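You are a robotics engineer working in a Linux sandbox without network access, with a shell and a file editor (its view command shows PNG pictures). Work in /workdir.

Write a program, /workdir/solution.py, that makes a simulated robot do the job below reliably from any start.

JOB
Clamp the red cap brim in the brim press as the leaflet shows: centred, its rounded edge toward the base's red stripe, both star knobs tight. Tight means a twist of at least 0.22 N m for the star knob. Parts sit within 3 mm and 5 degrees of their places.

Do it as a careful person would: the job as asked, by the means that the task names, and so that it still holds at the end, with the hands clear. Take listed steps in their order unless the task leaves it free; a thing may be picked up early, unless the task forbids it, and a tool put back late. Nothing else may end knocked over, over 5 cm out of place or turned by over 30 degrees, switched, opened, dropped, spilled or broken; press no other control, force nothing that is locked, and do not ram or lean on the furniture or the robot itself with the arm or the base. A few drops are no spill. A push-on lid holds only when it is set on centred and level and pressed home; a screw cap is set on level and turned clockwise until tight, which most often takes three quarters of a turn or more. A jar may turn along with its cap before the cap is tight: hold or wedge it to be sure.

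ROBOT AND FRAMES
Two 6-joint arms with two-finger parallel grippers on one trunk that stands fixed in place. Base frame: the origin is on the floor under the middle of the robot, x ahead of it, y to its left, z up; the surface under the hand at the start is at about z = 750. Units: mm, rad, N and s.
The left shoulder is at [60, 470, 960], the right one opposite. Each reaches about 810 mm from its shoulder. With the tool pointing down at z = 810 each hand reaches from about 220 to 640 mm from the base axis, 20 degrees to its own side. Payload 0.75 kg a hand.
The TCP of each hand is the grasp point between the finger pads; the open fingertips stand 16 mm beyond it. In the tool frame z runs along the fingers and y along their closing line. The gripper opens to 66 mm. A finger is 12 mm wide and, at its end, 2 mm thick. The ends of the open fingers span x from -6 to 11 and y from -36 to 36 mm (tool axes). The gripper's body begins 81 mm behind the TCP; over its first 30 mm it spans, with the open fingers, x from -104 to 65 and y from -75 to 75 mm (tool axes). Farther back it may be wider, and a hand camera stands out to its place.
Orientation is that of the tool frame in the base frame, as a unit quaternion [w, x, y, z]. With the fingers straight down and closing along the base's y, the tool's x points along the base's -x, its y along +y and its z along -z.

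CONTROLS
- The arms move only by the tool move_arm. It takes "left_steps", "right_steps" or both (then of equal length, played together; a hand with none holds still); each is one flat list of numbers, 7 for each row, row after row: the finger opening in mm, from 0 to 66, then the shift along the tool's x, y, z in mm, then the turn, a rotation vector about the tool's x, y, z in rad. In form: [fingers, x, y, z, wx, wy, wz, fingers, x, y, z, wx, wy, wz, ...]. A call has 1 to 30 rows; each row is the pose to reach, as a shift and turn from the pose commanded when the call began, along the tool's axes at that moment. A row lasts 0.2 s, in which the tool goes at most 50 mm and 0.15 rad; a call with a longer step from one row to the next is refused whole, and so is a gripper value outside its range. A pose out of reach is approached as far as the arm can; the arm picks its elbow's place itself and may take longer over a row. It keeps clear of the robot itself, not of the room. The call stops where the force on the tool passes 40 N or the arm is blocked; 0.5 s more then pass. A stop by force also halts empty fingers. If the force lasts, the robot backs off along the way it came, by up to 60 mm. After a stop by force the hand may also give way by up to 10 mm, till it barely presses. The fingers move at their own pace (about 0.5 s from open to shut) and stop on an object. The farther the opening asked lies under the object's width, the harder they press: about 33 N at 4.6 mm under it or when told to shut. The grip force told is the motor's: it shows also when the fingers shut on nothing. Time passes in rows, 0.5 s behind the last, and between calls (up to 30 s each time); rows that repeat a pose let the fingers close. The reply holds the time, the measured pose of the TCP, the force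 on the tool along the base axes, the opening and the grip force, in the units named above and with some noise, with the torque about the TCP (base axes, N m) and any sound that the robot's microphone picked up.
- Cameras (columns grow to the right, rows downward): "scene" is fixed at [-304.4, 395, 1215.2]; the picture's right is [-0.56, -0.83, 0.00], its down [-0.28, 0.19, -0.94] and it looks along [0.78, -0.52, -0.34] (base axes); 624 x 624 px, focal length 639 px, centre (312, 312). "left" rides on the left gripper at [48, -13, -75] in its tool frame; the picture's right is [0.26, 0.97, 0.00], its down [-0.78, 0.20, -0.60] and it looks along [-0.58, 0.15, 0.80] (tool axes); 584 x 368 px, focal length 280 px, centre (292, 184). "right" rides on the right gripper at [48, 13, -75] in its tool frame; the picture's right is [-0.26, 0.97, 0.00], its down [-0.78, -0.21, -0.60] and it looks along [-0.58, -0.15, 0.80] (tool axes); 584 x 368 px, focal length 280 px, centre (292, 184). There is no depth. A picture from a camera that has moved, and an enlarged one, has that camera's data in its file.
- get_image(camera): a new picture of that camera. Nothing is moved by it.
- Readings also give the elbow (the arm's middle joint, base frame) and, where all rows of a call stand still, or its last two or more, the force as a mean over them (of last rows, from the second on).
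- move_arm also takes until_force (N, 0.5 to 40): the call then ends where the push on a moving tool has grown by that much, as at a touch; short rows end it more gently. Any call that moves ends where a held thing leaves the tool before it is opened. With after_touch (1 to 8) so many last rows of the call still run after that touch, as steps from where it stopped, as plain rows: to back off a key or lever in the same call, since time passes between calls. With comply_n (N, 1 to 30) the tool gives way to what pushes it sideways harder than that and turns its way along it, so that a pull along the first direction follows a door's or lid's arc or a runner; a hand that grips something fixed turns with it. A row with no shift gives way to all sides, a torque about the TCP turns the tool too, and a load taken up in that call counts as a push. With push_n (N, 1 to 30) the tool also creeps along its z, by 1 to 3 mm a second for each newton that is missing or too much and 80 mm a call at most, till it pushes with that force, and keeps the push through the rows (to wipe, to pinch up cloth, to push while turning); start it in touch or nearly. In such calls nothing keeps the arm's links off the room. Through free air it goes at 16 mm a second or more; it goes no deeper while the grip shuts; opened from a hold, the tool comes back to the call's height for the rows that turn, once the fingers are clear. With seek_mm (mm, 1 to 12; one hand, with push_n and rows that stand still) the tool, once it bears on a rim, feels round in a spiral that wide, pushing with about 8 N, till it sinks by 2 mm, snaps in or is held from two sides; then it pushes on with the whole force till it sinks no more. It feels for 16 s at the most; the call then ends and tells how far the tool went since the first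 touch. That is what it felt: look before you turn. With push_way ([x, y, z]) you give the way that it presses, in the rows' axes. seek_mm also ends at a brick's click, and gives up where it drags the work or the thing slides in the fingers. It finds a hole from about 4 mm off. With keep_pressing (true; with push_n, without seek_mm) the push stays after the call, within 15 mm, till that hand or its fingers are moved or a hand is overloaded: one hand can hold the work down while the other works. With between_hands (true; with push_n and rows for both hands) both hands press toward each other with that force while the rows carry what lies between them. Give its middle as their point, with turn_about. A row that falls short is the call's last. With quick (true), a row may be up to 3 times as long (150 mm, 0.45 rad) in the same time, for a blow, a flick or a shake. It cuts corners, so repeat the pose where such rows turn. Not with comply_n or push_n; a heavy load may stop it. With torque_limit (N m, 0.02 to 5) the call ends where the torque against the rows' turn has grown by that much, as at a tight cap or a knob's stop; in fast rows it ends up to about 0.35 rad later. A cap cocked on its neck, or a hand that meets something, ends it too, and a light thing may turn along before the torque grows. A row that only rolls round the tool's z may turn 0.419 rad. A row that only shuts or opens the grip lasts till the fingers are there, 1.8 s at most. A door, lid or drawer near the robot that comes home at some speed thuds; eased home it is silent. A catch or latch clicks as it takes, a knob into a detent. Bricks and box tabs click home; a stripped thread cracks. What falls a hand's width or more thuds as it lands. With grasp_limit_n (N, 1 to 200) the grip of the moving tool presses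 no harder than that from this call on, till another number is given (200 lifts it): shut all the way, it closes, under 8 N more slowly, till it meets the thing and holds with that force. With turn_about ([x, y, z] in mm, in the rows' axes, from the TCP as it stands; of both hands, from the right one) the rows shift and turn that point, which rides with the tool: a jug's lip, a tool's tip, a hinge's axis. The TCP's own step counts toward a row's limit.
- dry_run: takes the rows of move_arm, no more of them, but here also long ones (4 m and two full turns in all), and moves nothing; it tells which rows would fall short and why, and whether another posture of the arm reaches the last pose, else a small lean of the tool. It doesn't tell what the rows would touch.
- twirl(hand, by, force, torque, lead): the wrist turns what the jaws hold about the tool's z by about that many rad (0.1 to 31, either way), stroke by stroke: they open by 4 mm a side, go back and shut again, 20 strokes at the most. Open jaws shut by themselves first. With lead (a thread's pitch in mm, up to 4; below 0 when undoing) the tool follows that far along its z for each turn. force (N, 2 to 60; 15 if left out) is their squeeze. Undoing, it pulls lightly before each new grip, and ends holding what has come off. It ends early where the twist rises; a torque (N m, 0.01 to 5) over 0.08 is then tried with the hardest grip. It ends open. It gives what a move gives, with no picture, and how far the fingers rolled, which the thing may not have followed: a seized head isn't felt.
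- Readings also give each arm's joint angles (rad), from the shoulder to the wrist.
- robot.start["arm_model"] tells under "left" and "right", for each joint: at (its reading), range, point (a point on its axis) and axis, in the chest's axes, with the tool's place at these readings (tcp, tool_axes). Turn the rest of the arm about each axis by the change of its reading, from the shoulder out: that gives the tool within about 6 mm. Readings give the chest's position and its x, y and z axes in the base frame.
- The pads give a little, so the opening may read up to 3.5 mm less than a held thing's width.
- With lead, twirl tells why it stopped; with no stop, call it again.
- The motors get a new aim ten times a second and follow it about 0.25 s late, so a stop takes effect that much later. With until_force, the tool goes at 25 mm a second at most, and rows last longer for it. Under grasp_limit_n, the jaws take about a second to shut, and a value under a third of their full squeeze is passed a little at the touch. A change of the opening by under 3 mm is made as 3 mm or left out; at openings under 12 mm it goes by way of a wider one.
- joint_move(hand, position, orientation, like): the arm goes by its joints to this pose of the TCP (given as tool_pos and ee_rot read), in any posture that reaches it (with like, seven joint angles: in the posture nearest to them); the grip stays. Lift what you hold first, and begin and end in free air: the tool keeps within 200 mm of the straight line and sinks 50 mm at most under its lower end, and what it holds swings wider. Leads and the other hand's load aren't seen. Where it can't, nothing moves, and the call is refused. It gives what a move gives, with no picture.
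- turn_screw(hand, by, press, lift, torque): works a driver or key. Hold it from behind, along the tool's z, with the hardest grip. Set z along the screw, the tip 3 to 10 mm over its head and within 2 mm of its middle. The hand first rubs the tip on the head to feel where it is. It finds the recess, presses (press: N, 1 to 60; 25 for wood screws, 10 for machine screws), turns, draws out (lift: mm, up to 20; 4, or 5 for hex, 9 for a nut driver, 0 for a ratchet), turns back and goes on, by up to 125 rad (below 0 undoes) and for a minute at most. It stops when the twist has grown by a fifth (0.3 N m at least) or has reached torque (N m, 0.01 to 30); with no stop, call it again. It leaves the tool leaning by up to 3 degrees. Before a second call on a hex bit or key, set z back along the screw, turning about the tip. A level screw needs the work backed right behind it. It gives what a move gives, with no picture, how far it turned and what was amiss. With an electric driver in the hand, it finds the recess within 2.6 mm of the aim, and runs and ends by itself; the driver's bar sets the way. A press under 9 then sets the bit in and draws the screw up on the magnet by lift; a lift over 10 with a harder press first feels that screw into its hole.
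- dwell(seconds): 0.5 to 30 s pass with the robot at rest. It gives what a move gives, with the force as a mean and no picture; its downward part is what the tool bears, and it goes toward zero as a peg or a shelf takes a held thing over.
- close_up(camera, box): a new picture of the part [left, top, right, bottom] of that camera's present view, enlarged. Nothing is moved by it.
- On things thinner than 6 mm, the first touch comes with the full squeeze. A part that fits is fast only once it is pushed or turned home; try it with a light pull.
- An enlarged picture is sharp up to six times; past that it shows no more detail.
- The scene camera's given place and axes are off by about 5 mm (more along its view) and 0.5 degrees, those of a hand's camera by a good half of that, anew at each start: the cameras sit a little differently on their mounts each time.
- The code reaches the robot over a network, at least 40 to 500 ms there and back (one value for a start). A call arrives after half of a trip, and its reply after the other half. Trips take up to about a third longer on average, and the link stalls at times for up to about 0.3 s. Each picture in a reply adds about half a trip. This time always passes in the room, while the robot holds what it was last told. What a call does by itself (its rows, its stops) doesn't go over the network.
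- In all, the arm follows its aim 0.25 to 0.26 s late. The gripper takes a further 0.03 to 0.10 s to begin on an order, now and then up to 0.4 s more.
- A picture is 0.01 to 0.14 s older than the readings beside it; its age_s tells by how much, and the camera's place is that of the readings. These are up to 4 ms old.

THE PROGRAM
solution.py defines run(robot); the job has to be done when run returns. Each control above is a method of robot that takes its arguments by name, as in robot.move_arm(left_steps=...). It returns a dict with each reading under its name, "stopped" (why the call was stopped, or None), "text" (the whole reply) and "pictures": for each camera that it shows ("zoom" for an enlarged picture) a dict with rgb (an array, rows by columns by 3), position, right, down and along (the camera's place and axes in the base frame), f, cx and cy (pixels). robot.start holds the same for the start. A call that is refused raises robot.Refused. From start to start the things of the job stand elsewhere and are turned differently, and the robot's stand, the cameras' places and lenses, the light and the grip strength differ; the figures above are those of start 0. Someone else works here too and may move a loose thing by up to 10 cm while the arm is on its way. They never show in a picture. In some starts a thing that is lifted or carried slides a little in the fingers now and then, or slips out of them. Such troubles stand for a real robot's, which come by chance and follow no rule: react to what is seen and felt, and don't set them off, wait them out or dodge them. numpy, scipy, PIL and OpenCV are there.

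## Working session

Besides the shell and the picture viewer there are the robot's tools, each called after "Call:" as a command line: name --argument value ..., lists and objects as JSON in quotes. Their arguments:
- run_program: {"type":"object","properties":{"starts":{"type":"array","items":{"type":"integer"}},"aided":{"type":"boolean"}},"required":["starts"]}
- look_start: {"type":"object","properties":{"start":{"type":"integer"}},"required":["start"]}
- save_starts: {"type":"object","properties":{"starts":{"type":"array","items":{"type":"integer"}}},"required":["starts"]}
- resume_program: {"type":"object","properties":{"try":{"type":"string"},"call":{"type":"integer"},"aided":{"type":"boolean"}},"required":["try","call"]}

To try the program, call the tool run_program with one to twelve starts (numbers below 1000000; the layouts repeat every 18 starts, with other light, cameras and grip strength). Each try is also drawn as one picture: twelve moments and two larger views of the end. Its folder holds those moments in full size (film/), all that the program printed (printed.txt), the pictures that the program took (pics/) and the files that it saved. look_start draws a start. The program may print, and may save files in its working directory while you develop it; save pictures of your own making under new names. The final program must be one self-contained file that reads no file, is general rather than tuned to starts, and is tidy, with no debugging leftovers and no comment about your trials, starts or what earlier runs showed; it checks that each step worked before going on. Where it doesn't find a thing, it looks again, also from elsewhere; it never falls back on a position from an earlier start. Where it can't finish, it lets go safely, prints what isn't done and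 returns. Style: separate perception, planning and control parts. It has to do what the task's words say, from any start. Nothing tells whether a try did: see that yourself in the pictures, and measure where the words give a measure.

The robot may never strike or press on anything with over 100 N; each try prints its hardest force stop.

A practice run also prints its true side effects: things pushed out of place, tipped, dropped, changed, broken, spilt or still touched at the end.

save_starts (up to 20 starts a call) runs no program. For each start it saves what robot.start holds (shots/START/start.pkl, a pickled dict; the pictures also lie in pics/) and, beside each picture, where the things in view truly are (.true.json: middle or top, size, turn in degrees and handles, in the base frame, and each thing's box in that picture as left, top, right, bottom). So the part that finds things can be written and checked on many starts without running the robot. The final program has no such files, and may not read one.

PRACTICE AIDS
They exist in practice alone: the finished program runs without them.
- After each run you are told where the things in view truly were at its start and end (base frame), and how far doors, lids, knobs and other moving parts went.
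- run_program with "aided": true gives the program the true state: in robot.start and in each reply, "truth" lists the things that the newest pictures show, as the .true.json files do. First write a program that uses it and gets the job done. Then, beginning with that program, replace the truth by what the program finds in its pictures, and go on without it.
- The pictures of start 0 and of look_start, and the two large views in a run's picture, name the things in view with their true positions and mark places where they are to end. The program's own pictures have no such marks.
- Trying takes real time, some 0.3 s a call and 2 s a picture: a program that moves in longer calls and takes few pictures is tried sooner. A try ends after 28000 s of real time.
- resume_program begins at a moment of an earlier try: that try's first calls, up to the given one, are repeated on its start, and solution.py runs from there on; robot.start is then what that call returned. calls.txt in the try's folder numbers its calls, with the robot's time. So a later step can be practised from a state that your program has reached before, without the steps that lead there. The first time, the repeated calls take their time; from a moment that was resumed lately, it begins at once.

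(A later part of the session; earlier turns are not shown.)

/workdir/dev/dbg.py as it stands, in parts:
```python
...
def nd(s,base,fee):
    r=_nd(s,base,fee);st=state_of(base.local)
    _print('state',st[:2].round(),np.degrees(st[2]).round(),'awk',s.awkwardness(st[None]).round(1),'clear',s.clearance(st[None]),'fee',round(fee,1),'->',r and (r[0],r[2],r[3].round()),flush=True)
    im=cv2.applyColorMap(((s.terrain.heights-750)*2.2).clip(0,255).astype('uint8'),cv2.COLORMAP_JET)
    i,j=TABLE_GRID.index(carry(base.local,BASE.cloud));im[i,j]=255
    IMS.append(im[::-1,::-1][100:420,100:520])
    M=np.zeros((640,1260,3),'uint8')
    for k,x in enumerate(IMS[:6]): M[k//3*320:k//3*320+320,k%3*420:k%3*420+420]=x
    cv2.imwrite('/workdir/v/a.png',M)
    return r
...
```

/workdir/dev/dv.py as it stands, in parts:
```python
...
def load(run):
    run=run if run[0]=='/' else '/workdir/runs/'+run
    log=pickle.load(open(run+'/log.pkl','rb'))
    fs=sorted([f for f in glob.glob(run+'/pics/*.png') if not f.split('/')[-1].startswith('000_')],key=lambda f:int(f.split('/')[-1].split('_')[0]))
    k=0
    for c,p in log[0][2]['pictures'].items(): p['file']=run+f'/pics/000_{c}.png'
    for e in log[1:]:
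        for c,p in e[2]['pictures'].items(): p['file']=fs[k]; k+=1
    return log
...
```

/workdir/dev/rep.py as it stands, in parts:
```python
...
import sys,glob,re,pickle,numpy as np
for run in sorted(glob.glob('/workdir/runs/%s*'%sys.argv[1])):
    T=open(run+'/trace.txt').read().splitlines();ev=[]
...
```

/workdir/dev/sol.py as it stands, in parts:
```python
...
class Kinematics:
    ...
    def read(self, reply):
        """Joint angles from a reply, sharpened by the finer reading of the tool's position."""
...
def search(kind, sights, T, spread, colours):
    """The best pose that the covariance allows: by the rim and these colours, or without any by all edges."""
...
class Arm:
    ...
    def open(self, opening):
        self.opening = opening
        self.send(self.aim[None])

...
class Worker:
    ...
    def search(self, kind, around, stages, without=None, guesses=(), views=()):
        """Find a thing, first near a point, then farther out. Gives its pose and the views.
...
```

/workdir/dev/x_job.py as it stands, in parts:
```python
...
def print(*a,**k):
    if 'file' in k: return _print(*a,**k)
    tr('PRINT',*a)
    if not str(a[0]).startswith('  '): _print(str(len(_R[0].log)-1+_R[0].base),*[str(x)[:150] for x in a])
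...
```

```bash
cd /workdir && cat src/60_control.py src/25_kinds.py
```

```text
# ======================================================================================
# Control
# ======================================================================================

class Link:
    """The robot; passes each new reading on to the world's estimate."""

    def __init__(self, robot, world):
        self.robot, self.world, self.reply = robot, world, robot.start
        self.arms = {hand: Arm(self, hand) for hand in HANDS}

    def call(self, name, **arguments):
        try:
            reply = getattr(self.robot, name)(**arguments)
        except self.robot.Refused as refusal:
            raise Trouble(f"{name} was refused: {refusal}") from refusal
        if "left_opening" in reply:
            self.reply = reply
            self.world.follow({hand: arm.read(reply) for hand, arm in self.world.arms.items()})
        return reply


class Arm:
    """One arm. Its soft joints trail their commands, so each command leads by the expected lag.

    The lag has a part from the arm's weight and a part from friction, which opposes the motion.
    """

    SAG = np.array([0, 0.023, 0.011, 0.004, 0.005, 0])
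    FRICTION = np.array([0.0047, 0.005, 0.004, 0.002, 0.002, 0.005])
    FRICTION_BY_LOAD = np.array([0, 0.009, 0.003, 0, 0, 0])
    SMALLEST_STEP = np.array([0.0003, 0.001, 0.002, 0.001, 0.0005, 0.001])
    GIVE = np.array([0, 5.5, 6, 20, 20, 0]) * 1e-6   # rad for each N mm of a load

    def __init__(self, link, hand):
        self.link, self.world, self.hand = link, link.world, hand
        self.model = self.world.arms[hand]
        self.aim, self.in_step = None, False   # the commanded joint angles; whether they are known exactly
        self.opening, self.squeeze = WIDE_OPEN, 200

    @property
    def q(self):
        return self.world.last_joints[self.hand]

    @property
    def tool(self):
        return self.world.pose(self.hand)

    def reading(self, name):
        return self.link.reply[f"{self.hand}_{name}"]

    @property
    def held(self):
        return next((thing for thing in self.world.things if thing.parent == self.hand), None)

    @property
    def twist(self):
        """The torque against a clockwise turn of the tool, with the last joint's friction."""
        return -self.model.tool(self.q)[:3, 2] @ self.reading("wrist_torque")

    def lag(self, q, way):
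        loads = self.model.loads(q)
        lag = way * (self.FRICTION + self.FRICTION_BY_LOAD * np.abs(loads)) - self.SAG * loads
        if self.held:
            screws = self.model.screws(np.atleast_2d(q)[-1])
            levers = screws[2] + np.cross(screws[3:].T, self.model.tool(np.atleast_2d(q)[-1])[:3, 3])[:, 2]
            lag = lag + self.GIVE * levers * self.held.kind.grip.weight
        return lag

    def jump(self, q):
        """Go by the robot's own joint move, after which the commanded pose is known exactly."""
        T = self.model.tool(q)
        self.link.call("joint_move", hand=self.hand, position=T[:3, 3].tolist(),
                       orientation=np.roll(Rotation.from_matrix(T[:3, :3]).as_quat(), 1).tolist(),
                       like=self.model.as_read(q).tolist())
        self.aim, self.in_step = q, True

    def send(self, commands, **options):
        """Play commanded joint angles, one set a row."""
        for part in np.array_split(commands, -(-len(commands) // 30)):
            rows = offset(self.model.tool(self.aim), self.model.tool(part))
            steps = np.c_[np.full(len(rows), self.opening), rows].ravel().tolist()
            reply = self.link.call("move_arm", **{self.hand + "_steps": steps}, grasp_limit_n=self.squeeze, **options)
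            self.aim = part[-1]
            if any("out of reach" in name for name in reply):
                self.in_step = False
            if reply["stopped"]:
                for arm in self.link.arms.values():   # a stop resets the commands of both
                    arm.lose_step()
                raise Stopped(f"the {self.hand} arm was stopped: {reply['stopped']}")

    def paced(self, commands, speed):
        """Rows along a dense path of commands, easing in and out, at up to `speed` mm a row."""
        tools = self.model.tool(commands)
        steps = offset(tools[:-1], tools[1:])
        rows = np.maximum(norm(steps[:, :3]) / speed, norm(steps[:, 3:]) / min(0.006 * speed, 0.14))
        rows = np.r_[0, np.cumsum(rows + 1e-9)]
        count = np.arange(int(rows[-1]) + 3)
        ramp = np.cumsum(np.minimum(np.minimum(count, count[::-1]) + 0.5, 1.5))
        return np.transpose([np.interp(ramp / ramp[-1] * rows[-1], rows, joint) for joint in commands.T])

    def follow(self, path, speed=40.0):
        """Move through these joint readings, straight in the joints between them."""
        corners = np.vstack([self.q, path])
        commands, way, lag = [self.aim[None]], np.zeros(6), self.aim - self.q
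        for start, end in zip(corners, corners[1:]):
            way = np.where(np.abs(end - start) > self.SMALLEST_STEP, np.sign(end - start), way)
            dense = np.linspace(start, end, 2 + int(np.abs(end - start).max() / 0.02))
            commands.append(dense + np.where(way != 0, self.lag(dense, way), lag))
        self.send(self.paced(np.vstack(commands), speed))

    def lose_step(self):
        self.aim, self.in_step = self.q, False

    def pull_to(self, q, speed=12.0):
        """Move the command on to these joint readings, whether or not the tool can follow."""
        self.send(self.paced(np.linspace(self.aim, q + self.lag(q, 0), 9), speed))

    def relax(self):
        """Stop pulling or pressing on what the tool touches."""
        self.pull_to(self.q, 20)

    def float_through(self, path, **options):
        """Go through these joint readings, one a row, with a lead for the arm's weight alone."""
        self.send(path + self.lag(path, 0), **options)

    def open(self, opening):
        self.opening = opening
        self.send(self.aim[None])

    def shut(self, force):
        self.opening, self.squeeze = 0.0, force
        self.send(np.tile(self.aim, (3, 1)))

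    def roll(self, angle, step):
        """Turn the last joint alone, by about `step` a row."""
        angles = np.linspace(0, angle, 2 + int(abs(angle) / step))[1:]
        self.send(self.aim + np.outer(angles, np.eye(6)[5]))

WHOLE, HALF, QUARTER = 2 * np.pi, np.pi, np.pi / 2
WIDE_OPEN = 66.0


@dataclass(eq=False)
class Grip:
    """How a kind of thing is held: across its y, at a station on its z, the tool tilted about its y."""
    width: float
    opening: float                       # of the fingers on their way to it
    force: float
    station: float
    depths: dict                         # how far beyond the TCP the station may lie: what that costs
    most_tilt: int                       # degrees
    spins: int                           # the turns about its z that make no difference
    reversible: bool = False             # upside down makes no difference either
    weight: float = 0.0
    bother: float = 3.0                  # what it costs to put it down and take it up again

    @cached_property
    def holds(self):
        """The tool's poses in the thing's axes, and the cost of each."""
        tilts = np.radians(np.arange(-self.most_tilt, self.most_tilt + 1, 7.5))
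        yaw, tilt, depth = (a.ravel() for a in np.meshgrid((0, HALF)[:1 + self.spins % 2], tilts, list(self.depths)))
        poses = shift(z=self.station) @ tool_down(yaw, tilt) @ shift(-3.0 * (depth > 8), 0, -depth)
        return poses, np.array([self.depths[value] for value in depth])


def everywhere(points):
    return np.ones(len(points), bool)


@dataclass(eq=False)
class Kind:
    """What is known of a kind of thing before it is seen."""
    name: str
    mesh: Mesh
    coats: tuple                         # (materials, the points of the surface that show them)
    rests: tuple = ((0.0, WHOLE),)       # (roll about x, the turn after which it looks the same)
    lifts: tuple = (0.0,)                # heights above a board at which holders offer it
    round: bool = False                  # turns freely about its own z
    plain: object = everywhere           # tells where the mesh's edges show plainly in pictures
    leans: bool = False                  # may lie aslant over the edge of a board
    holders: tuple = ()                  # (half x, half y, top, x, y) of the posts that stand on it
    sure_score: float = 0.66             # with which a candidate is believed at once
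    grip: Grip = None

    @cached_property
    def colours(self):
        return tuple(name for colours, _ in self.coats for name in colours)

    @property
    def small(self):
        return self.mesh.radius < 50

    @cached_property
    def surface(self):
        return self.mesh.scatter(400)

    @cached_property
    def cloud(self):
        """Points about 2 mm apart on the thing and its holders."""
        meshes = [self.mesh] + [Mesh(block(a, b, 0, top, x, y)) for a, b, top, x, y in self.holders]
        return np.vstack([mesh.scatter(int(mesh.areas.sum() / 3))[0] for mesh in meshes])

    @cached_property
    def twins(self):
        """The motions after which the thing is as good as before."""
        spins = turn_z(np.arange(self.grip.spins) * WHOLE / self.grip.spins)
        flip = shift(z=2 * self.mesh.middle[2]) @ turn_x(HALF)
        return np.vstack([spins, flip @ spins]) if self.grip.reversible else spins

    def middle_at(self, T):
        return carry(T, self.mesh.middle[None])[..., 0, :]

    def resting(self, roll, yaw, x, y, floor):
        """The pose with the middle over (x, y) and the lowest point at the height `floor`."""
        rolled = turn_x(roll) @ shift(*-self.mesh.middle)
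        return shift(x, y, floor - carry(rolled, self.mesh.vertices)[:, 2].min()) @ turn_z(yaw) @ rolled


def all_over(*colours):
    return ((colours, everywhere),)


def plain_on_base(points):
    """The stripe outshines the plate's edge beside it, and the rails' tops outshine their feet."""
    x, y, z = points.T
    return (y > -41) & ((np.abs(x) > 90) | (np.abs(y) > 30) | (z > PLATE_TOP + 4))


BASE = Kind("press base", base_mesh(),
            ((("steel", "black"), lambda p: (p[:, 1] > -30) & (p[:, 2] < PLATE_TOP + 0.05)),
             (("stripe",), lambda p: (np.abs(p[:, 1] + 36) < 3) & (p[:, 2] > PLATE_TOP + 0.05))),
            plain=plain_on_base, sure_score=0.5)
BRIM_BOARD = Kind("brim board", Mesh(block(130, 85, 0, BOARD_TOP)), all_over("board", "mould", "brim"),
                  ((0, HALF),), holders=((18, 45, 50, 55, 0),))
CLAMP_BOARD = Kind("clamp board", Mesh(block(145, 85, 0, BOARD_TOP)), all_over("board", "mould"), ((0, HALF),),
                   holders=tuple((3, 3, 23, x, y) for x in (-20, 70) for y in (5, 60)))
LEAFLET = Kind("leaflet", Mesh(stack((0, -210, 210, -96, -94), (265, -210, 210, 37, 39))), all_over("white"))
LOWER = Kind("lower mould", lower_mould_mesh(), all_over("mould"), ((0, HALF), (QUARTER, WHOLE), (HALF, HALF)),
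             leans=True, grip=Grip(46, WIDE_OPEN, 200, 34, {0: 0}, 45, 2, weight=1.6, bother=5))
UPPER = Kind("upper mould", upper_mould_mesh(), all_over("mould"), ((0, HALF), (QUARTER, WHOLE), (HALF, HALF)),
             plain=lambda p: (np.abs(p[:, 0]) > 77) | (np.abs(p[:, 2] - BAR_BOTTOM) > 0.6),
             leans=True, grip=Grip(40, 60, 200, 36, {9: 0}, 37.5, 2, weight=1.2, bother=9))
BRIM = Kind("brim", brim_mesh(), all_over("brim"), ((0, WHOLE), (HALF, WHOLE)), lifts=(0, 11), leans=True,
            grip=Grip(58, WIDE_OPEN, 5, 36.5, {9: 0}, 45, 1, bother=7))
SLEEVE = Kind("sleeve", Mesh(hollow=[tube(10, 4.4, SLEEVE_LENGTH, 0.5, 1)]), all_over("white", "zinc"),
              ((0, 0), (QUARTER, HALF)), round=True, grip=Grip(20, 40, 200, 44, {5: 0, 11: 0.5}, 135, 24, True))
WASHER = Kind("washer", Mesh(hollow=[tube(12, 4.35, WASHER_THICKNESS, 0.5, 0.5)]), all_over("white", "zinc"),
              ((0, 0), (0.55, WHOLE)), lifts=(0, 10), round=True, leans=True, sure_score=0.6,
              grip=Grip(24, 42, 200, 1.5, {12: 0, 15: 2}, 45, 24, True, bother=7))
KNOB = Kind("star knob", knob_mesh(),
            ((("black", "steel"), lambda p: p[:, 2] > 9.6), (("brass",), lambda p: p[:, 2] < 9.4)),
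            ((0, WHOLE / 6), (1.0, WHOLE), (QUARTER, WHOLE), (HALF, WHOLE / 6)),
            grip=Grip(35, 56, 200, 18, {6: 0, 11: 0.7, 15: 2}, 180, 24, bother=2))
RIGID = (BASE, LOWER, UPPER)             # the long parts, which move as one once they are put together
FINGERS = {side: Kind("finger", finger_mesh(side, FINGER_TIP), all_over("black"), plain=lambda p: p[:, 2] > -28)
           for side in (1, -1)}
FINGER_HULLS = {side: finger_mesh(side, FINGER_TIP + FINGER_ROOT, 0.7) for side in (1, -1)}
STAND = Mesh(block(300, 650, STAND_TOP - 40, STAND_TOP, x=STAND_FRONT - 310))
GRIPPER_BODY = Mesh(stack((-81, -104, 65, -75, 75), (-200, -60, 40, -75, 75)))
```

```bash
cd /workdir && cat runs/032_start260/pics/288_right.json; echo; cat > dev/sheet.py <<'E'
import sys,glob,cv2,json,numpy as np
run=glob.glob('/workdir/runs/'+sys.argv[1])[0];a,b,st=map(int,sys.argv[2:5])
box=list(map(int,sys.argv[5].split(','))) if len(sys.argv)>5 else [0,0,584,368]
sc=float(sys.argv[6]) if len(sys.argv)>6 else .75
fs=[f for f in sorted(glob.glob(run+'/pics/*.png')) if a<=int(f.split('/')[-1].split('_')[0])<=b][::st]
ims=[]
for f in fs:
    im=cv2.imread(f)[box[1]:box[3],box[0]:box[2]].astype('f');im=(255*(im/np.quantile(im,.99)).clip(0,1)**.8).astype('uint8')
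    im=cv2.resize(im,None,fx=sc,fy=sc,interpolation=cv2.INTER_CUBIC);cv2.putText(im,f.split('/')[-1][:-4],(4,14),0,.5,(0,255,255));ims.append(im)
    j=json.load(open(f[:-3]+'json'));print(f.split('/')[-1],np.round(j.get('position',j.get('pos',0)),1))
n=max(1,1400//ims[0].shape[1]);ims+=[0*ims[0]]*(-len(ims)%n)
cv2.imwrite('/workdir/v/a.png',np.vstack([np.hstack(ims[i:i+n]) for i in range(0,len(ims),n)]))
E
python dev/sheet.py 032_start260 270 301 1
```

```text
{"position": [494.2, -143.0, 958.1], "right": [-0.9895, -0.1235, -0.0758], "down": [-0.1437, 0.9048, 0.4009], "along": [0.0191, 0.4075, -0.913], "f": 279.6, "cx": 292.0, "cy": 184.0, "age_s": 0.037}
272_right.png [ 419.8 -195.7  894.6]
276_right.png [ 417.4 -197.9  902.9]
278_right.png [ 507.2 -163.1  955.9]
281_right.png [ 503.3 -158.4  953.6]
284_right.png [ 495.5 -142.4  960.6]
288_right.png [ 494.2 -143.   958.1]
291_right.png [ 495.2 -145.1  956.7]
295_right.png [ 526.1 -133.8  949.9]
298_right.png [ 527.  -135.7  948.4]
301_right.png [ 525.7 -131.7  952.1]
```

View /workdir/v/a.png

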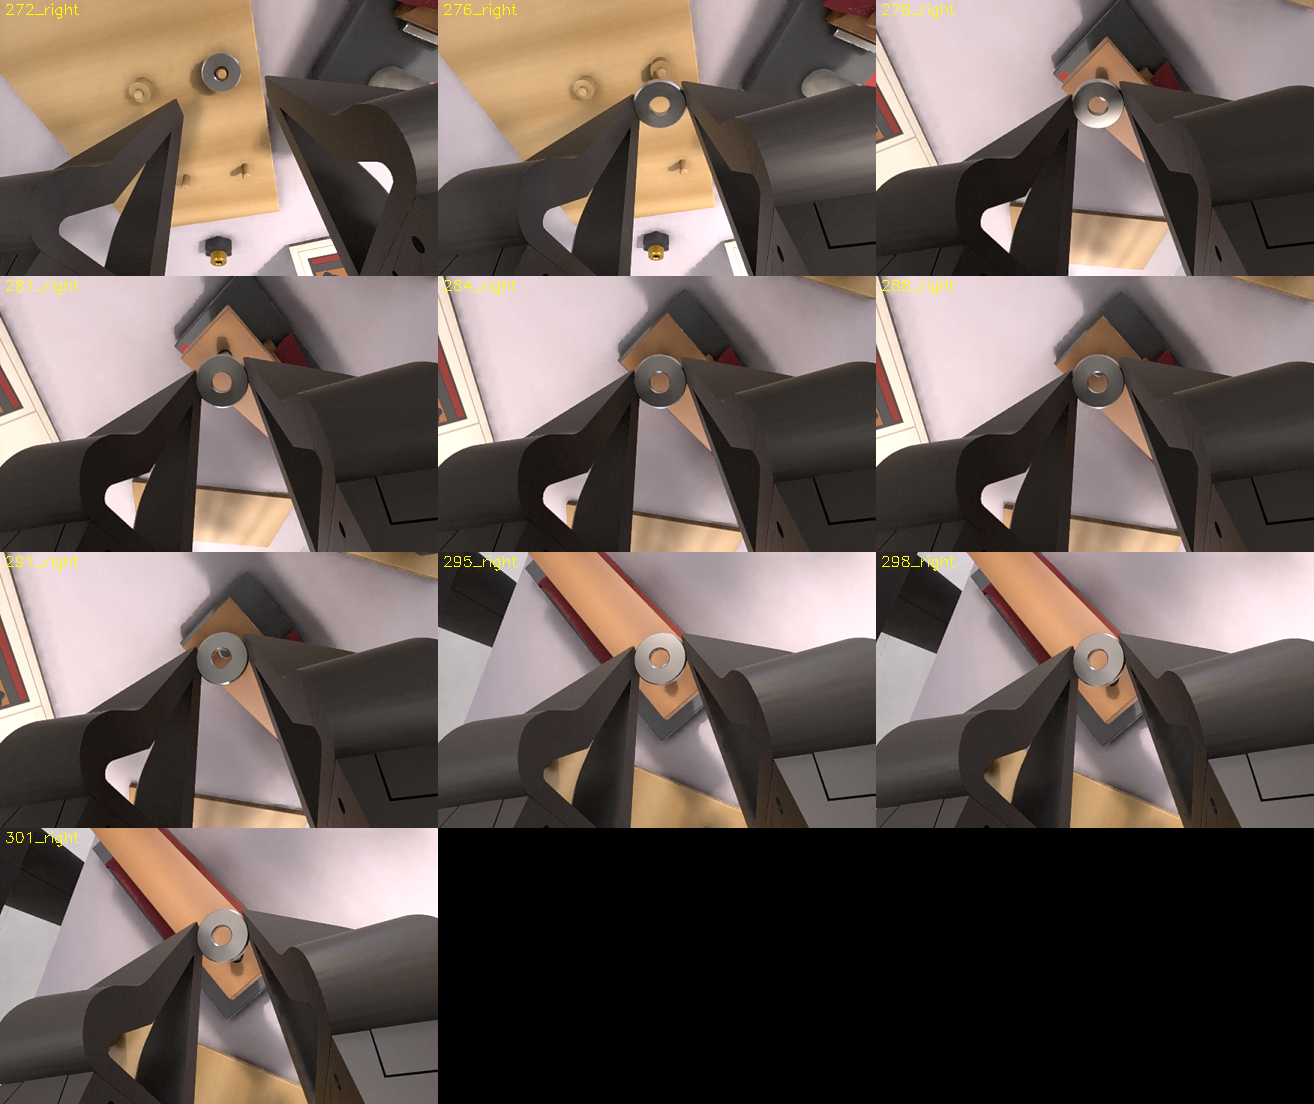

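```bash
cd /workdir && python dev/sheet.py 032_start260 276 349 1 235,60,355,200 1.9 | awk '{printf "%s | ", $0}'; cp v/a.png v/b.png; echo; grep -n "" runs/032_start260/calls.txt | sed -n 236,258p | awk '{printf "%s | ", $0}'; echo;  awk '$4=="joint_move" || $4=="dwell"' runs/032_start244/calls.txt | tr '\n' '|'; ls runs/032_start244/pics/*.png | tail -130 | xargs -n1 basename | sed 's/.png//' | tr '\n' ' '
```

```text
276_right.png [ 417.4 -197.9  902.9] | 278_right.png [ 507.2 -163.1  955.9] | 281_right.png [ 503.3 -158.4  953.6] | 284_right.png [ 495.5 -142.4  960.6] | 288_right.png [ 494.2 -143.   958.1] | 291_right.png [ 495.2 -145.1  956.7] | 295_right.png [ 526.1 -133.8  949.9] | 298_right.png [ 527.  -135.7  948.4] | 301_right.png [ 525.7 -131.7  952.1] | 305_right.png [ 528.8 -131.4  952.1] | 308_right.png [ 528.  -130.3  946.9] | 311_right.png [ 529.1 -134.3  946.8] | 314_right.png [ 531.3 -131.2  949.2] | 317_right.png [ 529.  -131.9  947.3] | 320_right.png [ 531.  -134.8  947.6] | 324_right.png [ 532.5 -130.   944.7] | 327_right.png [ 530.5 -130.5  950.1] | 330_right.png [ 535.6 -132.4  945.3] | 333_right.png [ 533.6 -128.5  945.6] | 336_right.png [ 533.7 -133.8  945.4] | 339_right.png [ 535.8 -128.1  945.7] | 343_right.png [ 531.7 -127.8  949.1] | 346_right.png [ 538.9 -130.6  943.4] | 349_right.png [ 535.8 -123.5  944.4] | 
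236:236 478.4 s move_arm | 237:237 478.6 s get_image | 238:238 480.9 s move_arm | 239:239 482.3 s move_arm | 240:240 484.1 s move_arm | 241:241 484.2 s get_image | 242:242 489.9 s move_arm | 243:243 490.0 s get_image | 244:244 492.5 s move_arm | 245:245 494.1 s move_arm | 246:246 494.2 s get_image | 247:247 498.0 s move_arm | 248:248 499.6 s move_arm | 249:249 499.7 s get_image | 250:250 502.7 s move_arm | 251:251 504.3 s move_arm | 252:252 504.4 s get_image | 253:253 507.6 s move_arm | 254:254 509.2 s move_arm | 255:255 509.3 s get_image | 256:256 512.2 s move_arm | 257:257 514.1 s joint_move | 258:258 520.5 s move_arm | 
1 1.8 s joint_move|2 3.7 s joint_move|333 762.6 s joint_move|374 837.5 s joint_move|404 918.1 s joint_move|473 1123.5 s joint_move|519 1257.4 s joint_move|587 1462.7 s joint_move|593 1474.8 s joint_move|303_right 306_right 309_left 311_left 316_left 318_left 321_left 324_left 327_left 330_left 334_left 337_left 340_left 343_left 346_left 349_left 352_left 356_left 359_left 362_left 365_left 368_left 371_left 378_left 381_left 384_left 387_left 390_left 393_left 396_left 400_left 403_left 406_left 409_left 412_left 420_left 422_left 425_left 427_left 429_left 431_left 433_left 435_left 438_right 440_right 444_left 446_left 448_left 452_left 454_left 456_left 458_left 460_left 462_left 465_left 467_left 469_left 471_left 474_right 476_right 479_left 481_left 484_left 487_right 489_right 492_left 494_left 496_left 498_left 502_left 504_left 506_left 508_left 511_right 513_right 515_right 519_left 521_left 525_left 527_left 529_left 531_left 533_left 535_left 537_left 539_left 541_left 544_left 547_right 549_right 552_left 554_left 556_left 559_right 561_right 565_left 567_left 569_left 573_left 576_left 578_left 580_left 582_left 584_left 586_left 588_left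 590_left 593_left 596_right 598_right 601_left 603_left 605_left 607_left 609_left 611_left 613_left 615_left 619_right 621_right 624_left 626_left 628_left 631_right 633_right 635_right 637_right 639_right 644_right 646_right 
```

View /workdir/v/b.png

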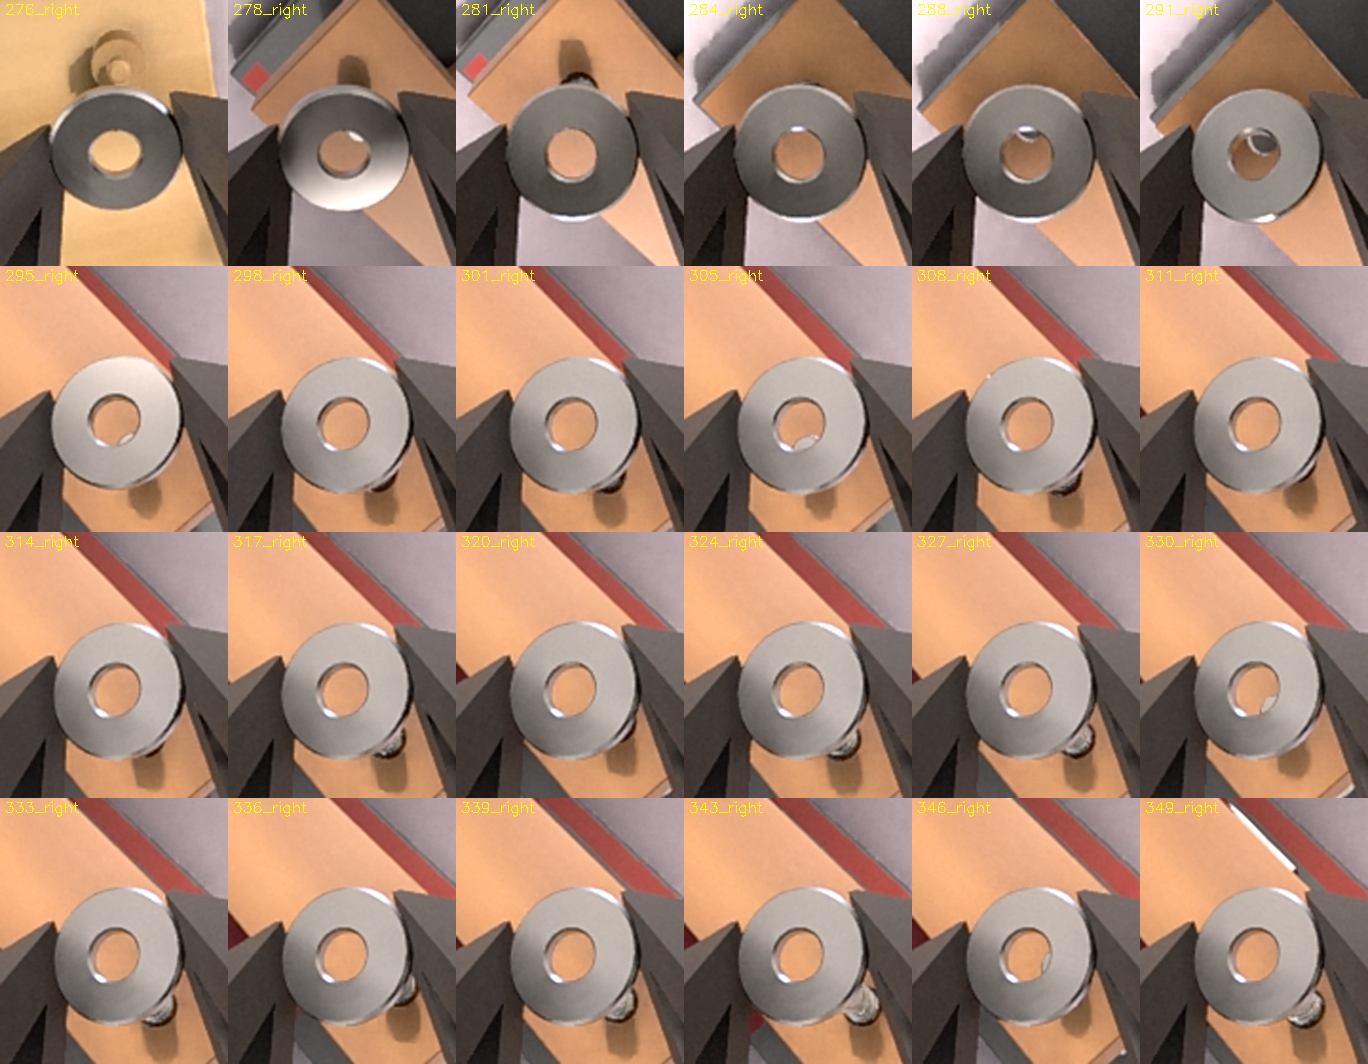

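```bash
cd /workdir && python dev/sheet.py 032_start244 300 422 1 225,50,365,200 1.25 | awk '{printf "%s | ", $0}'; echo; sed -n 280,300p runs/032_start244/calls.txt | tr '\n' '|'
```

```text
301_right.png [307.8 -18.  952.8] | 303_right.png [309.5 -18.8 919.8] | 306_right.png [310.1 -18.4 963.4] | 309_left.png [365.1 -38.9 911.9] | 311_left.png [367.5 -39.  864.1] | 316_left.png [367.8 -37.6 870.6] | 318_left.png [439.5 153.1 918. ] | 321_left.png [437.7 151.  918.5] | 324_left.png [435.  152.1 914.2] | 327_left.png [439.1 152.  914.2] | 330_left.png [436.3 153.  914.8] | 334_left.png [435.8 152.  913.7] | 337_left.png [437.7 153.2 910.2] | 340_left.png [433.5 154.3 909.4] | 343_left.png [437.7 151.9 910. ] | 346_left.png [437.3 155.  909.3] | 349_left.png [434.1 150.  910. ] | 352_left.png [439.9 153.5 909.1] | 356_left.png [434.  153.8 909.2] | 359_left.png [435.5 149.  908.7] | 362_left.png [439.2 155.6 908.1] | 365_left.png [432.8 154.1 906.5] | 368_left.png [439.1 151.8 907.1] | 371_left.png [436.5 155.1 906.7] | 378_left.png [437.8 130.  908. ] | 381_left.png [438.5 132.5 906.3] | 384_left.png [436.7 130.  905.9] | 387_left.png [440.3 130.5 905.5] | 390_left.png [435.3 133.  906.8] | 393_left.png [436.8 129.6 907.1] | 396_left.png [440.9 131.6 905.9] | 400_left.png [435.6 132.1 905.8] | 403_left.png [438.2 131.1 906.4] | 406_left.png [436.6 131.6 906.2] | 409_left.png [435.1 128.2 905.9] | 412_left.png [441.1 131.7 906.9] | 420_left.png [ 423.1  102.4 1005.4] | 422_left.png [ 439.5  260.6 1001.8] | 
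280 662.9 s move_arm|281 663.2 s get_image|282 666.6 s move_arm|283 668.5 s move_arm|284 668.9 s get_image|285 672.3 s move_arm|286 674.2 s move_arm|287 674.5 s get_image|288 678.0 s move_arm|289 680.0 s move_arm|290 680.4 s get_image|291 683.7 s move_arm|292 685.7 s move_arm|293 686.1 s get_image|294 689.4 s move_arm|295 691.3 s move_arm|296 691.7 s get_image|297 695.1 s move_arm|298 697.0 s move_arm|299 697.4 s get_image|300 700.8 s move_arm|
```

View /workdir/v/a.png

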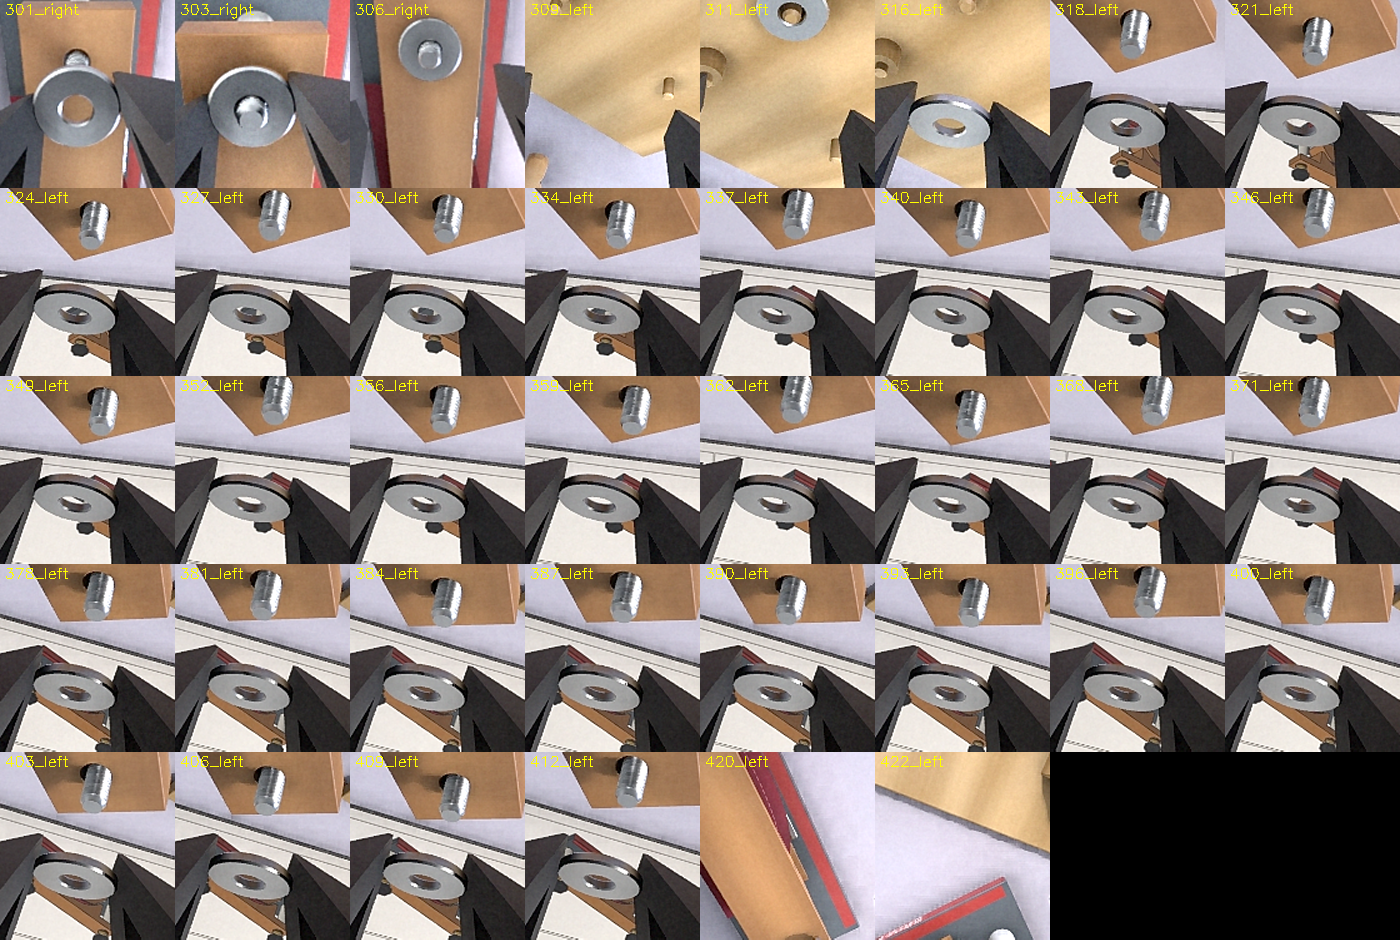

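```bash
cd /workdir && cat > dev/probes.py <<'E'
import sys,glob,re
for run in sorted(sum((glob.glob('/workdir/runs/'+a+'*') for a in sys.argv[1:]),[])):
    try: L=open(run+'/trace.txt').read().split('\n')
    except: continue
    out=[];cur=None
    for l in L:
        m=re.search(r'\] (SET_DOWN|LET_GO|TAKE|REFIND|FILL|PRINT Trouble)(.*)',l)
        if m:
            if cur: out.append(cur);cur=None
            if m[1]=='SET_DOWN': cur=[m[2].split()[0][:2],0,0,'']
        elif cur and '  at ' in l:
            cur[1]+=1;cur[2]=cur[2] or int(l.split('tilt ')[1].split()[0]);cur[3]=l.split('at ')[1][0]
    print(run.split('/')[-1][:3],run.split('start')[-1],' '.join('%s%s:%d/%d'%(k,h,n//2,t) for k,n,t,h in out if k in('wa','sl','up','st')))
E
python dev/probes.py 02 03; cat src/35_world.py
```

```text
020 55 
020 56 
020 57 
020 58 
020 59 
020 60 
021 55 slr:1/7 slr:1/32 upr:2/1 war:2/3 war:1/4 str:1/2 str:1/2
021 56 slr:1/30 slr:4/1 sll:1/8 upr:1/7 war:1/29 war:1/1 str:1/6 stl:5/2 stl:5/2 str:1/1
021 57 slr:1/7 sll:5/29 sll:1/32 upr:2/29 war:1/1 wal:1/12 str:1/1 str:1/25 stl:1/23 stl:1/1
021 58 
021 59 slr:1/1 sll:1/1 slr:1/1 slr:1/1 slr:1/1 upr:1/1 upr:6/1 upr:1/4 upr:0/1 upr:6/1 upr:1/3 upr:1/7 upr:2/8 upr:1/9 upr:5/1 upr:5/3 upr:1/6 upr:2/1 upr:6/2 upr:1/4
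021 60 slr:1/1 slr:5/1 slr:1/16 slr:1/17 slr:1/4 upr:1/1 war:1/2 wal:1/17
022 60 
023 61 slr:1/1 slr:1/30 upr:2/7 war:2/2 war:1/20 war:1/17 wa:0/0
023 62 slr:1/1 slr:1/45 upr:3/1
023 63 
023 64 
023 65 slr:1/30 slr:1/30 upr:1/1 upr:3/1 upl:3/1 upl:3/22 upl:3/30 upl:3/29 upr:1/22 upl:7/14 upl:7/15 upl:1/14 upl:3/1
023 66 slr:1/1 slr:4/29 upr:1/7 war:1/1 war:1/28 str:1/1 str:1/7 stl:1/1
024 67 slr:1/1 slr:1/1 upr:1/0 war:1/1 war:2/1 war:1/2 str:1/1 str:1/2
024 68 slr:1/0 slr:1/22 upr:1/1 war:1/1 war:1/21 str:1/1 str:1/9 str:1/17 stl:1/1
024 69 
024 70 slr:1/1 slr:2/14 upr:8/1
024 71 slr:1/30 slr:1/1 upr:1/7 war:1/21 war:1/2 stl:1/1 str:1/2
024 72 slr:1/0 slr:1/1 upr:6/1 war:1/2 war:1/2 str:1/1 str:1/0
025 76 
025 77 slr:1/1 slr:3/1 upr:1/1 war:1/0 war:1/2 str:1/1 str:1/3
025 78 slr:1/1 slr:1/7 upr:1/1 war:1/2 war:1/2 str:1/2 str:1/37 str:1/1
025 79 slr:1/1 slr:1/29 upr:1/7 war:1/1 war:2/29 stl:1/45 str:1/18 stl:1/15 str:1/1 str:1/15 stl:1/2
025 80 slr:1/45 slr:1/2 upr:1/1 war:1/1 war:1/2 str:1/1 str:1/45 str:1/10 str:1/22 str:1/1
025 81 slr:1/1 slr:1/1 upr:12/1 war:1/2 war:1/2 str:1/3 str:1/2
025 82 slr:1/1 slr:1/45 sll:1/1 upr:1/22 war:1/1 wal:2/28 str:1/2 str:1/6 stl:1/16 stl:1/1
026 73 slr:1/7 slr:0/38 slr:13/38 slr:2/1 slr:0/9 slr:1/15 slr:9/1 upr:12/3 war:1/2 war:1/3 str:1/2 str:1/2
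026 74 slr:3/29 slr:1/1 upr:1/7 war:1/29 war:1/1 str:1/2 stl:1/1 str:1/1
026 83 slr:1/29 sll:1/1 slr:1/29 upr:1/23 wal:1/28 war:2/1 stl:1/7 stl:7/4 str:1/45 str:1/19 str:1/22 str:1/1
026 84 
026 87 slr:1/23 slr:1/46
026 88 slr:1/1 slr:1/15 upr:2/1 war:1/1 war:1/16 str:1/1 str:1/6 stl:0/2 stl:2/1
026 94 slr:1/1 sll:1/30 upr:1/22 war:1/2 wal:1/29 str:1/1 str:1/16 stl:1/1
027 100 slr:1/8 slr:1/45 sll:1/1 upr:1/22 war:1/0 war:1/1 wal:1/3 str:1/3 str:1/22 stl:1/2
027 102 slr:1/1 slr:3/29 upr:1/8 war:1/2 wal:1/29 str:1/1 str:1/7 stl:1/14 stl:1/2 stl:1/1
027 105 slr:1/22 sl:0/0
027 91 slr:1/7 slr:1/44 slr:1/1 upr:1/1 war:1/3 war:1/2 str:1/2 str:1/1
027 92 slr:1/29 slr:1/1 upr:1/7 war:1/30 war:1/1 str:1/7 stl:1/1 str:1/2
027 93 slr:1/15 sll:1/30
027 98 slr:1/45 slr:1/7 upr:9/1 war:1/1 war:1/1 str:1/45 str:1/11 str:1/23 str:1/1 str:1/2
028 111 slr:1/1 slr:1/16 sll:1/1 upr:1/22 war:1/1 wal:2/14 stl:1/3 str:1/32 stl:1/45 stl:1/0
028 113 slr:1/1 slr:1/7 upr:4/1 war:3/1 war:2/1 str:1/1 str:5/3
028 114 slr:1/0 slr:1/1 upr:3/1 war:1/2 war:3/2 str:3/2 str:1/37 str:1/2
028 115 
028 117 slr:1/1 slr:1/0 upr:3/1 war:1/1 war:1/2 str:3/3 str:1/1
028 122 slr:1/7 slr:1/14 up:0/0 upr:4/1 war:1/4 war:1/0 str:1/2 str:1/44 str:1/1
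028 123 slr:1/22 slr:1/54 upr:5/8 war:2/14 war:1/0 str:1/6 stl:1/1 str:1/2
029 115 slr:1/1 slr:1/22 upr:1/7 war:2/2 war:2/21 str:1/1 str:1/52 str:1/3 stl:1/37 stl:7/1
030 200 slr:1/0 sll:1/1 slr:1/1 upr:1/14 wal:2/30 wal:0/44 wal:1/44
030 201 
030 202 
030 203 
030 204 
030 205 slr:1/1 slr:1/30 upr:9/15 war:1/2 war:8/23 str:1/1 str:1/53 str:1/11 str:1/15 stl:3/1
030 206 
030 207 
030 208 slr:1/1 slr:1/52 sll:1/15 upr:1/23 war:1/1 war:1/6 wal:1/1 str:1/2 str:1/15 stl:1/1
030 209 slr:1/30 sll:1/1 slr:1/29 upr:1/22 wal:1/29 war:1/1 stl:1/7 stl:1/4 str:1/47 stl:1/38 stl:1/1
030 210 
030 211 
031 218 slr:5/29 slr:2/1 upr:1/7 war:3/29 war:1/1 str:1/9 stl:1/1 str:1/1
031 219 slr:1/7 sll:1/29 upr:1/23 war:1/3 wal:1/13 stl:1/2 str:1/33 stl:1/45 stl:1/1
031 220 slr:1/14 sll:1/21 upr:1/8 war:1/2 wal:1/29 str:1/0 str:1/17 stl:1/16 stl:1/1
031 221 slr:1/1 slr:1/1 upr:12/1 war:1/1 war:1/1 str:1/1 str:1/2
031 222 slr:1/0 slr:1/1 upr:4/1 war:1/10 war:1/2 str:1/2 str:1/37 str:3/1
031 224 slr:1/1 slr:1/45 upr:1/1 war:1/3 war:2/1 str:1/2 str:1/45 str:1/43 str:1/1
031 225 slr:1/1 slr:1/1 upr:4/1 war:1/3 war:1/1 str:1/2 str:1/1
031 228 slr:1/0 slr:1/22 upr:1/1 war:1/2 war:1/20 str:1/1 str:1/7 stl:1/2
031 229 slr:1/1 slr:1/0 upr:1/1 war:1/2 war:1/1 str:1/1 str:1/1
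031 230 slr:1/1 slr:1/30 upr:1/7 war:2/31 war:1/28 str:3/1 str:1/40 str:1/23 stl:1/1

# ======================================================================================
# Perception: one estimate of where the things, the hands and the cameras truly are
# ======================================================================================

@dataclass(eq=False)
class Thing:
    """A thing, with its pose in its parent: the room (None), a hand or another thing."""
    kind: Kind
    parent: object
    local: np.ndarray
    slot: slice = None
    prior: tuple = None
    plainness: float = 1.0   # how well its edges show in this light
    lost_at: object = None   # where it was lost, until a touch confirms that it has been found


def spread_of(kind, T, across, up, tilt, yaw):
    """The covariance of twist for these deviations, in the parent's axes about the middle."""
    about = adjoint(inv(T) @ shift(*carry(T, kind.mesh.middle)[0]))
    return about @ np.diag(np.square([across, across, up, tilt, tilt, yaw])) @ about.T


class World:
    """An iterated Kalman filter over the things' poses and the errors of arms and cameras.

    An arm's errors are the pose of its stand, joint offsets, flex under its own weight,
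    the camera's mount, and a slack that is renewed as the arm moves.
    """

    ARM_ERRORS = {"stand": [4, 4, 4, 0.012, 0.012, 0.001], "joints": [0.035] * 6,
                  "flex": [1e-6, 0.015, 0.015, 0.006, 0.006, 1e-6], "slack": [0.001] * 6,
                  "mount": [2.7, 2.7, 4.5, 0.006, 0.006, 0.006]}
    SCENE_ERROR = [5, 5, 9, 0.009, 0.009, 0.009]
    SIGHTING_ERROR = np.diag(np.square([0.1] * 3 + [0.0005] * 3))

    def __init__(self, start):
        self.arms = {hand: Kinematics(start, hand) for hand in HANDS}
        errors = {(hand, name): size for hand in HANDS for name, size in self.ARM_ERRORS.items()}
        errors["scene", "mount"] = self.SCENE_ERROR
        self.slots = {key: slice(6 * i, 6 * i + 6) for i, key in enumerate(errors)}
        self.sizes = np.concatenate(list(errors.values()))
        self.cov = np.diag(self.sizes ** 2)
        self.errors = np.zeros(len(self.cov))
        self.mounts = {name: camera_pose(picture) for name, picture in start["pictures"].items()}
        for hand in HANDS:
            self.mounts[hand] = inv(self.arms[hand].start_tool) @ self.mounts[hand]
        self.last_joints = {hand: self.arms[hand].read(start) for hand in HANDS}
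        self.things = []

    def all(self, kind):
        return [thing for thing in self.things if thing.kind is kind]

    def missing(self, kind):
        """How many are still to be found: there are two of each small thing, and one of the others."""
        return 1 + kind.small - len(self.all(kind))

    # ---- poses

    def error(self, *key):
        return self.errors[self.slots[key]]

    def stand(self, hand):
        at = shift(*self.arms[hand].shoulder)
        return at @ nudge(self.error(hand, "stand")) @ inv(at)

    def bend(self, hand, q):
        """How far the true joint angles lie from those read."""
        return (self.error(hand, "joints") + self.error(hand, "slack")
                + self.error(hand, "flex") * self.arms[hand].loads(q))

    def tool(self, hand, q):
        """The true tool poses for these joint readings."""
        return self.stand(hand) @ self.arms[hand].tool(q + self.bend(hand, q))

    def joints_for(self, hand, T):
        """The joint readings for these true tool poses; NaN beyond the reach."""
        q = self.arms[hand].solve(inv(self.stand(hand)) @ T)
        return q - self.bend(hand, q - self.error(hand, "joints"))

    def mount(self, camera):
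        return self.mounts[camera] @ nudge(self.error(camera, "mount"))

    def pose(self, what, joints=None):
        """The pose in the room of a thing or a hand."""
        if what is None:
            return np.eye(4)
        if isinstance(what, Thing):
            return self.pose(what.parent, joints) @ what.local
        return self.tool(what, (joints or self.last_joints)[what])

    def camera(self, view):
        return self.pose(view.camera if view.camera in HANDS else None, view.joints) @ self.mount(view.camera)

    def motion(self, what, joints):
        """How each entry of the state moves a thing or a hand, as twists in the room."""
        if isinstance(what, Thing):
            out = self.motion(what.parent, joints)
            if what.slot:
                out[:, what.slot] = adjoint(self.pose(what, joints))
            return out
        out = np.zeros((6, len(self.cov)))
        if what in HANDS:
            arm, q = self.arms[what], joints[what]
            screws = adjoint(self.stand(what)) @ arm.screws(q + self.bend(what, q))
            out[:, self.slots[what, "stand"]] = adjoint(shift(*arm.shoulder))
            out[:, self.slots[what, "joints"]] = out[:, self.slots[what, "slack"]] = screws
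            out[:, self.slots[what, "flex"]] = screws * arm.loads(q)
        return out

    def relative(self, view, thing):
        """A thing's pose in a camera, and how the state moves it there (in the thing's axes)."""
        T, camera = self.pose(thing, view.joints), self.camera(view)
        motion = self.motion(thing, view.joints) - self.motion(view.camera, view.joints)
        motion[:, self.slots[view.camera, "mount"]] -= adjoint(camera)
        return inv(camera) @ T, adjoint(inv(T)) @ motion

    # ---- changes

    def add(self, kind, local, spread, parent=None):
        thing = Thing(kind, parent, local, slice(len(self.cov), len(self.cov) + 6))
        self.cov = np.pad(self.cov, (0, 6))
        self.things.append(thing)
        self.put(thing, parent, local, spread)
        return thing

    def put(self, thing, parent, local, spread):
        """Forget what was known of a thing's pose and take this instead."""
        thing.parent, thing.local, thing.prior, thing.lost_at = parent, local, (local, spread), None
        self.cov[thing.slot] = self.cov[:, thing.slot] = 0
        self.cov[thing.slot, thing.slot] = spread

    def redefine(self, thing, twin):
        """Take other axes for a thing that looks the same in them."""
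        thing.local = thing.local @ twin
        self.cov[thing.slot] = adjoint(inv(twin)) @ self.cov[thing.slot]
        self.cov[:, thing.slot] = self.cov[:, thing.slot] @ adjoint(inv(twin)).T

    def loosen(self, thing, spread):
        self.cov[thing.slot, thing.slot] += spread

    def follow(self, joints):
        """Take new joint readings; the farther an arm went, the less of its slack remains."""
        for hand in HANDS:
            kept = np.exp(-norm(joints[hand] - self.last_joints[hand]) / 0.4)
            slot = self.slots[hand, "slack"]
            self.errors[slot] *= kept
            self.cov[slot] *= kept
            self.cov[:, slot] *= kept
            self.cov[slot, slot] += (1 - kept ** 2) * np.diag(np.square(self.ARM_ERRORS["slack"]))
        self.last_joints = dict(joints)

    def correct(self, step):
        self.errors += step[:len(self.errors)]
        for thing in self.things:
            thing.local = thing.local @ nudge(step[thing.slot])

    def absorb(self, view, thing, found):
        """Update the state with a fit whose pose is in the camera's axes."""
        total = np.zeros(len(self.cov))
        for _ in range(3):
            T, slope = self.relative(view, thing)
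            lever = self.cov @ slope.T
            gain = np.linalg.inv(np.eye(6) + found.information @ (slope @ lever + self.SIGHTING_ERROR))
            step = lever @ gain @ (found.pull - found.information @ (offset(found.pose, T) - slope @ total))
            self.correct(step - total)
            total = step
        self.cov -= lever @ gain @ found.information @ lever.T
        self.cov = (self.cov + self.cov.T) / 2

    def slack_in(self, slope):
        """The covariance of a sighting's twist that no lasting error of the arms explains."""
        columns = [slope[:, self.slots[hand, "slack"]] * self.ARM_ERRORS["slack"] for hand in HANDS]
        return sum(part @ part.T for part in columns) + self.SIGHTING_ERROR

    def adjust(self, sightings, tolerances):
        """Solve afresh from the priors and many (view, thing, fit); odd ones lose their weight."""
        count = len(self.errors)
        for tolerance in tolerances:
            information, pull = np.zeros_like(self.cov), np.zeros(len(self.cov))
            information[:count, :count], pull[:count] = np.diag(self.sizes ** -2), -self.errors / self.sizes ** 2
            for thing in self.things:
                stiffness = information[thing.slot, thing.slot] = np.linalg.inv(thing.prior[1])
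                pull[thing.slot] = -stiffness @ offset(thing.prior[0], thing.local)
            for view, thing, found in sightings:
                T, slope = self.relative(view, thing)
                gain = np.linalg.inv(np.eye(6) + found.information @ self.slack_in(slope) * tolerance ** 2)
                for hand in HANDS:
                    slope[:, self.slots[hand, "slack"]] = 0
                miss = offset(found.pose, T)
                gain *= found.match ** 2 / (1 + miss @ gain @ found.information @ miss / 12)
                information += slope.T @ gain @ found.information @ slope
                pull += slope.T @ gain @ (found.pull - found.information @ miss)
            self.cov = np.linalg.inv(information)
            self.correct(self.cov @ pull)


def camera_pose(picture):
    axes = [picture["right"], picture["down"], picture["along"]]
    return pose(square_up(np.transpose(axes)), picture["position"])
```

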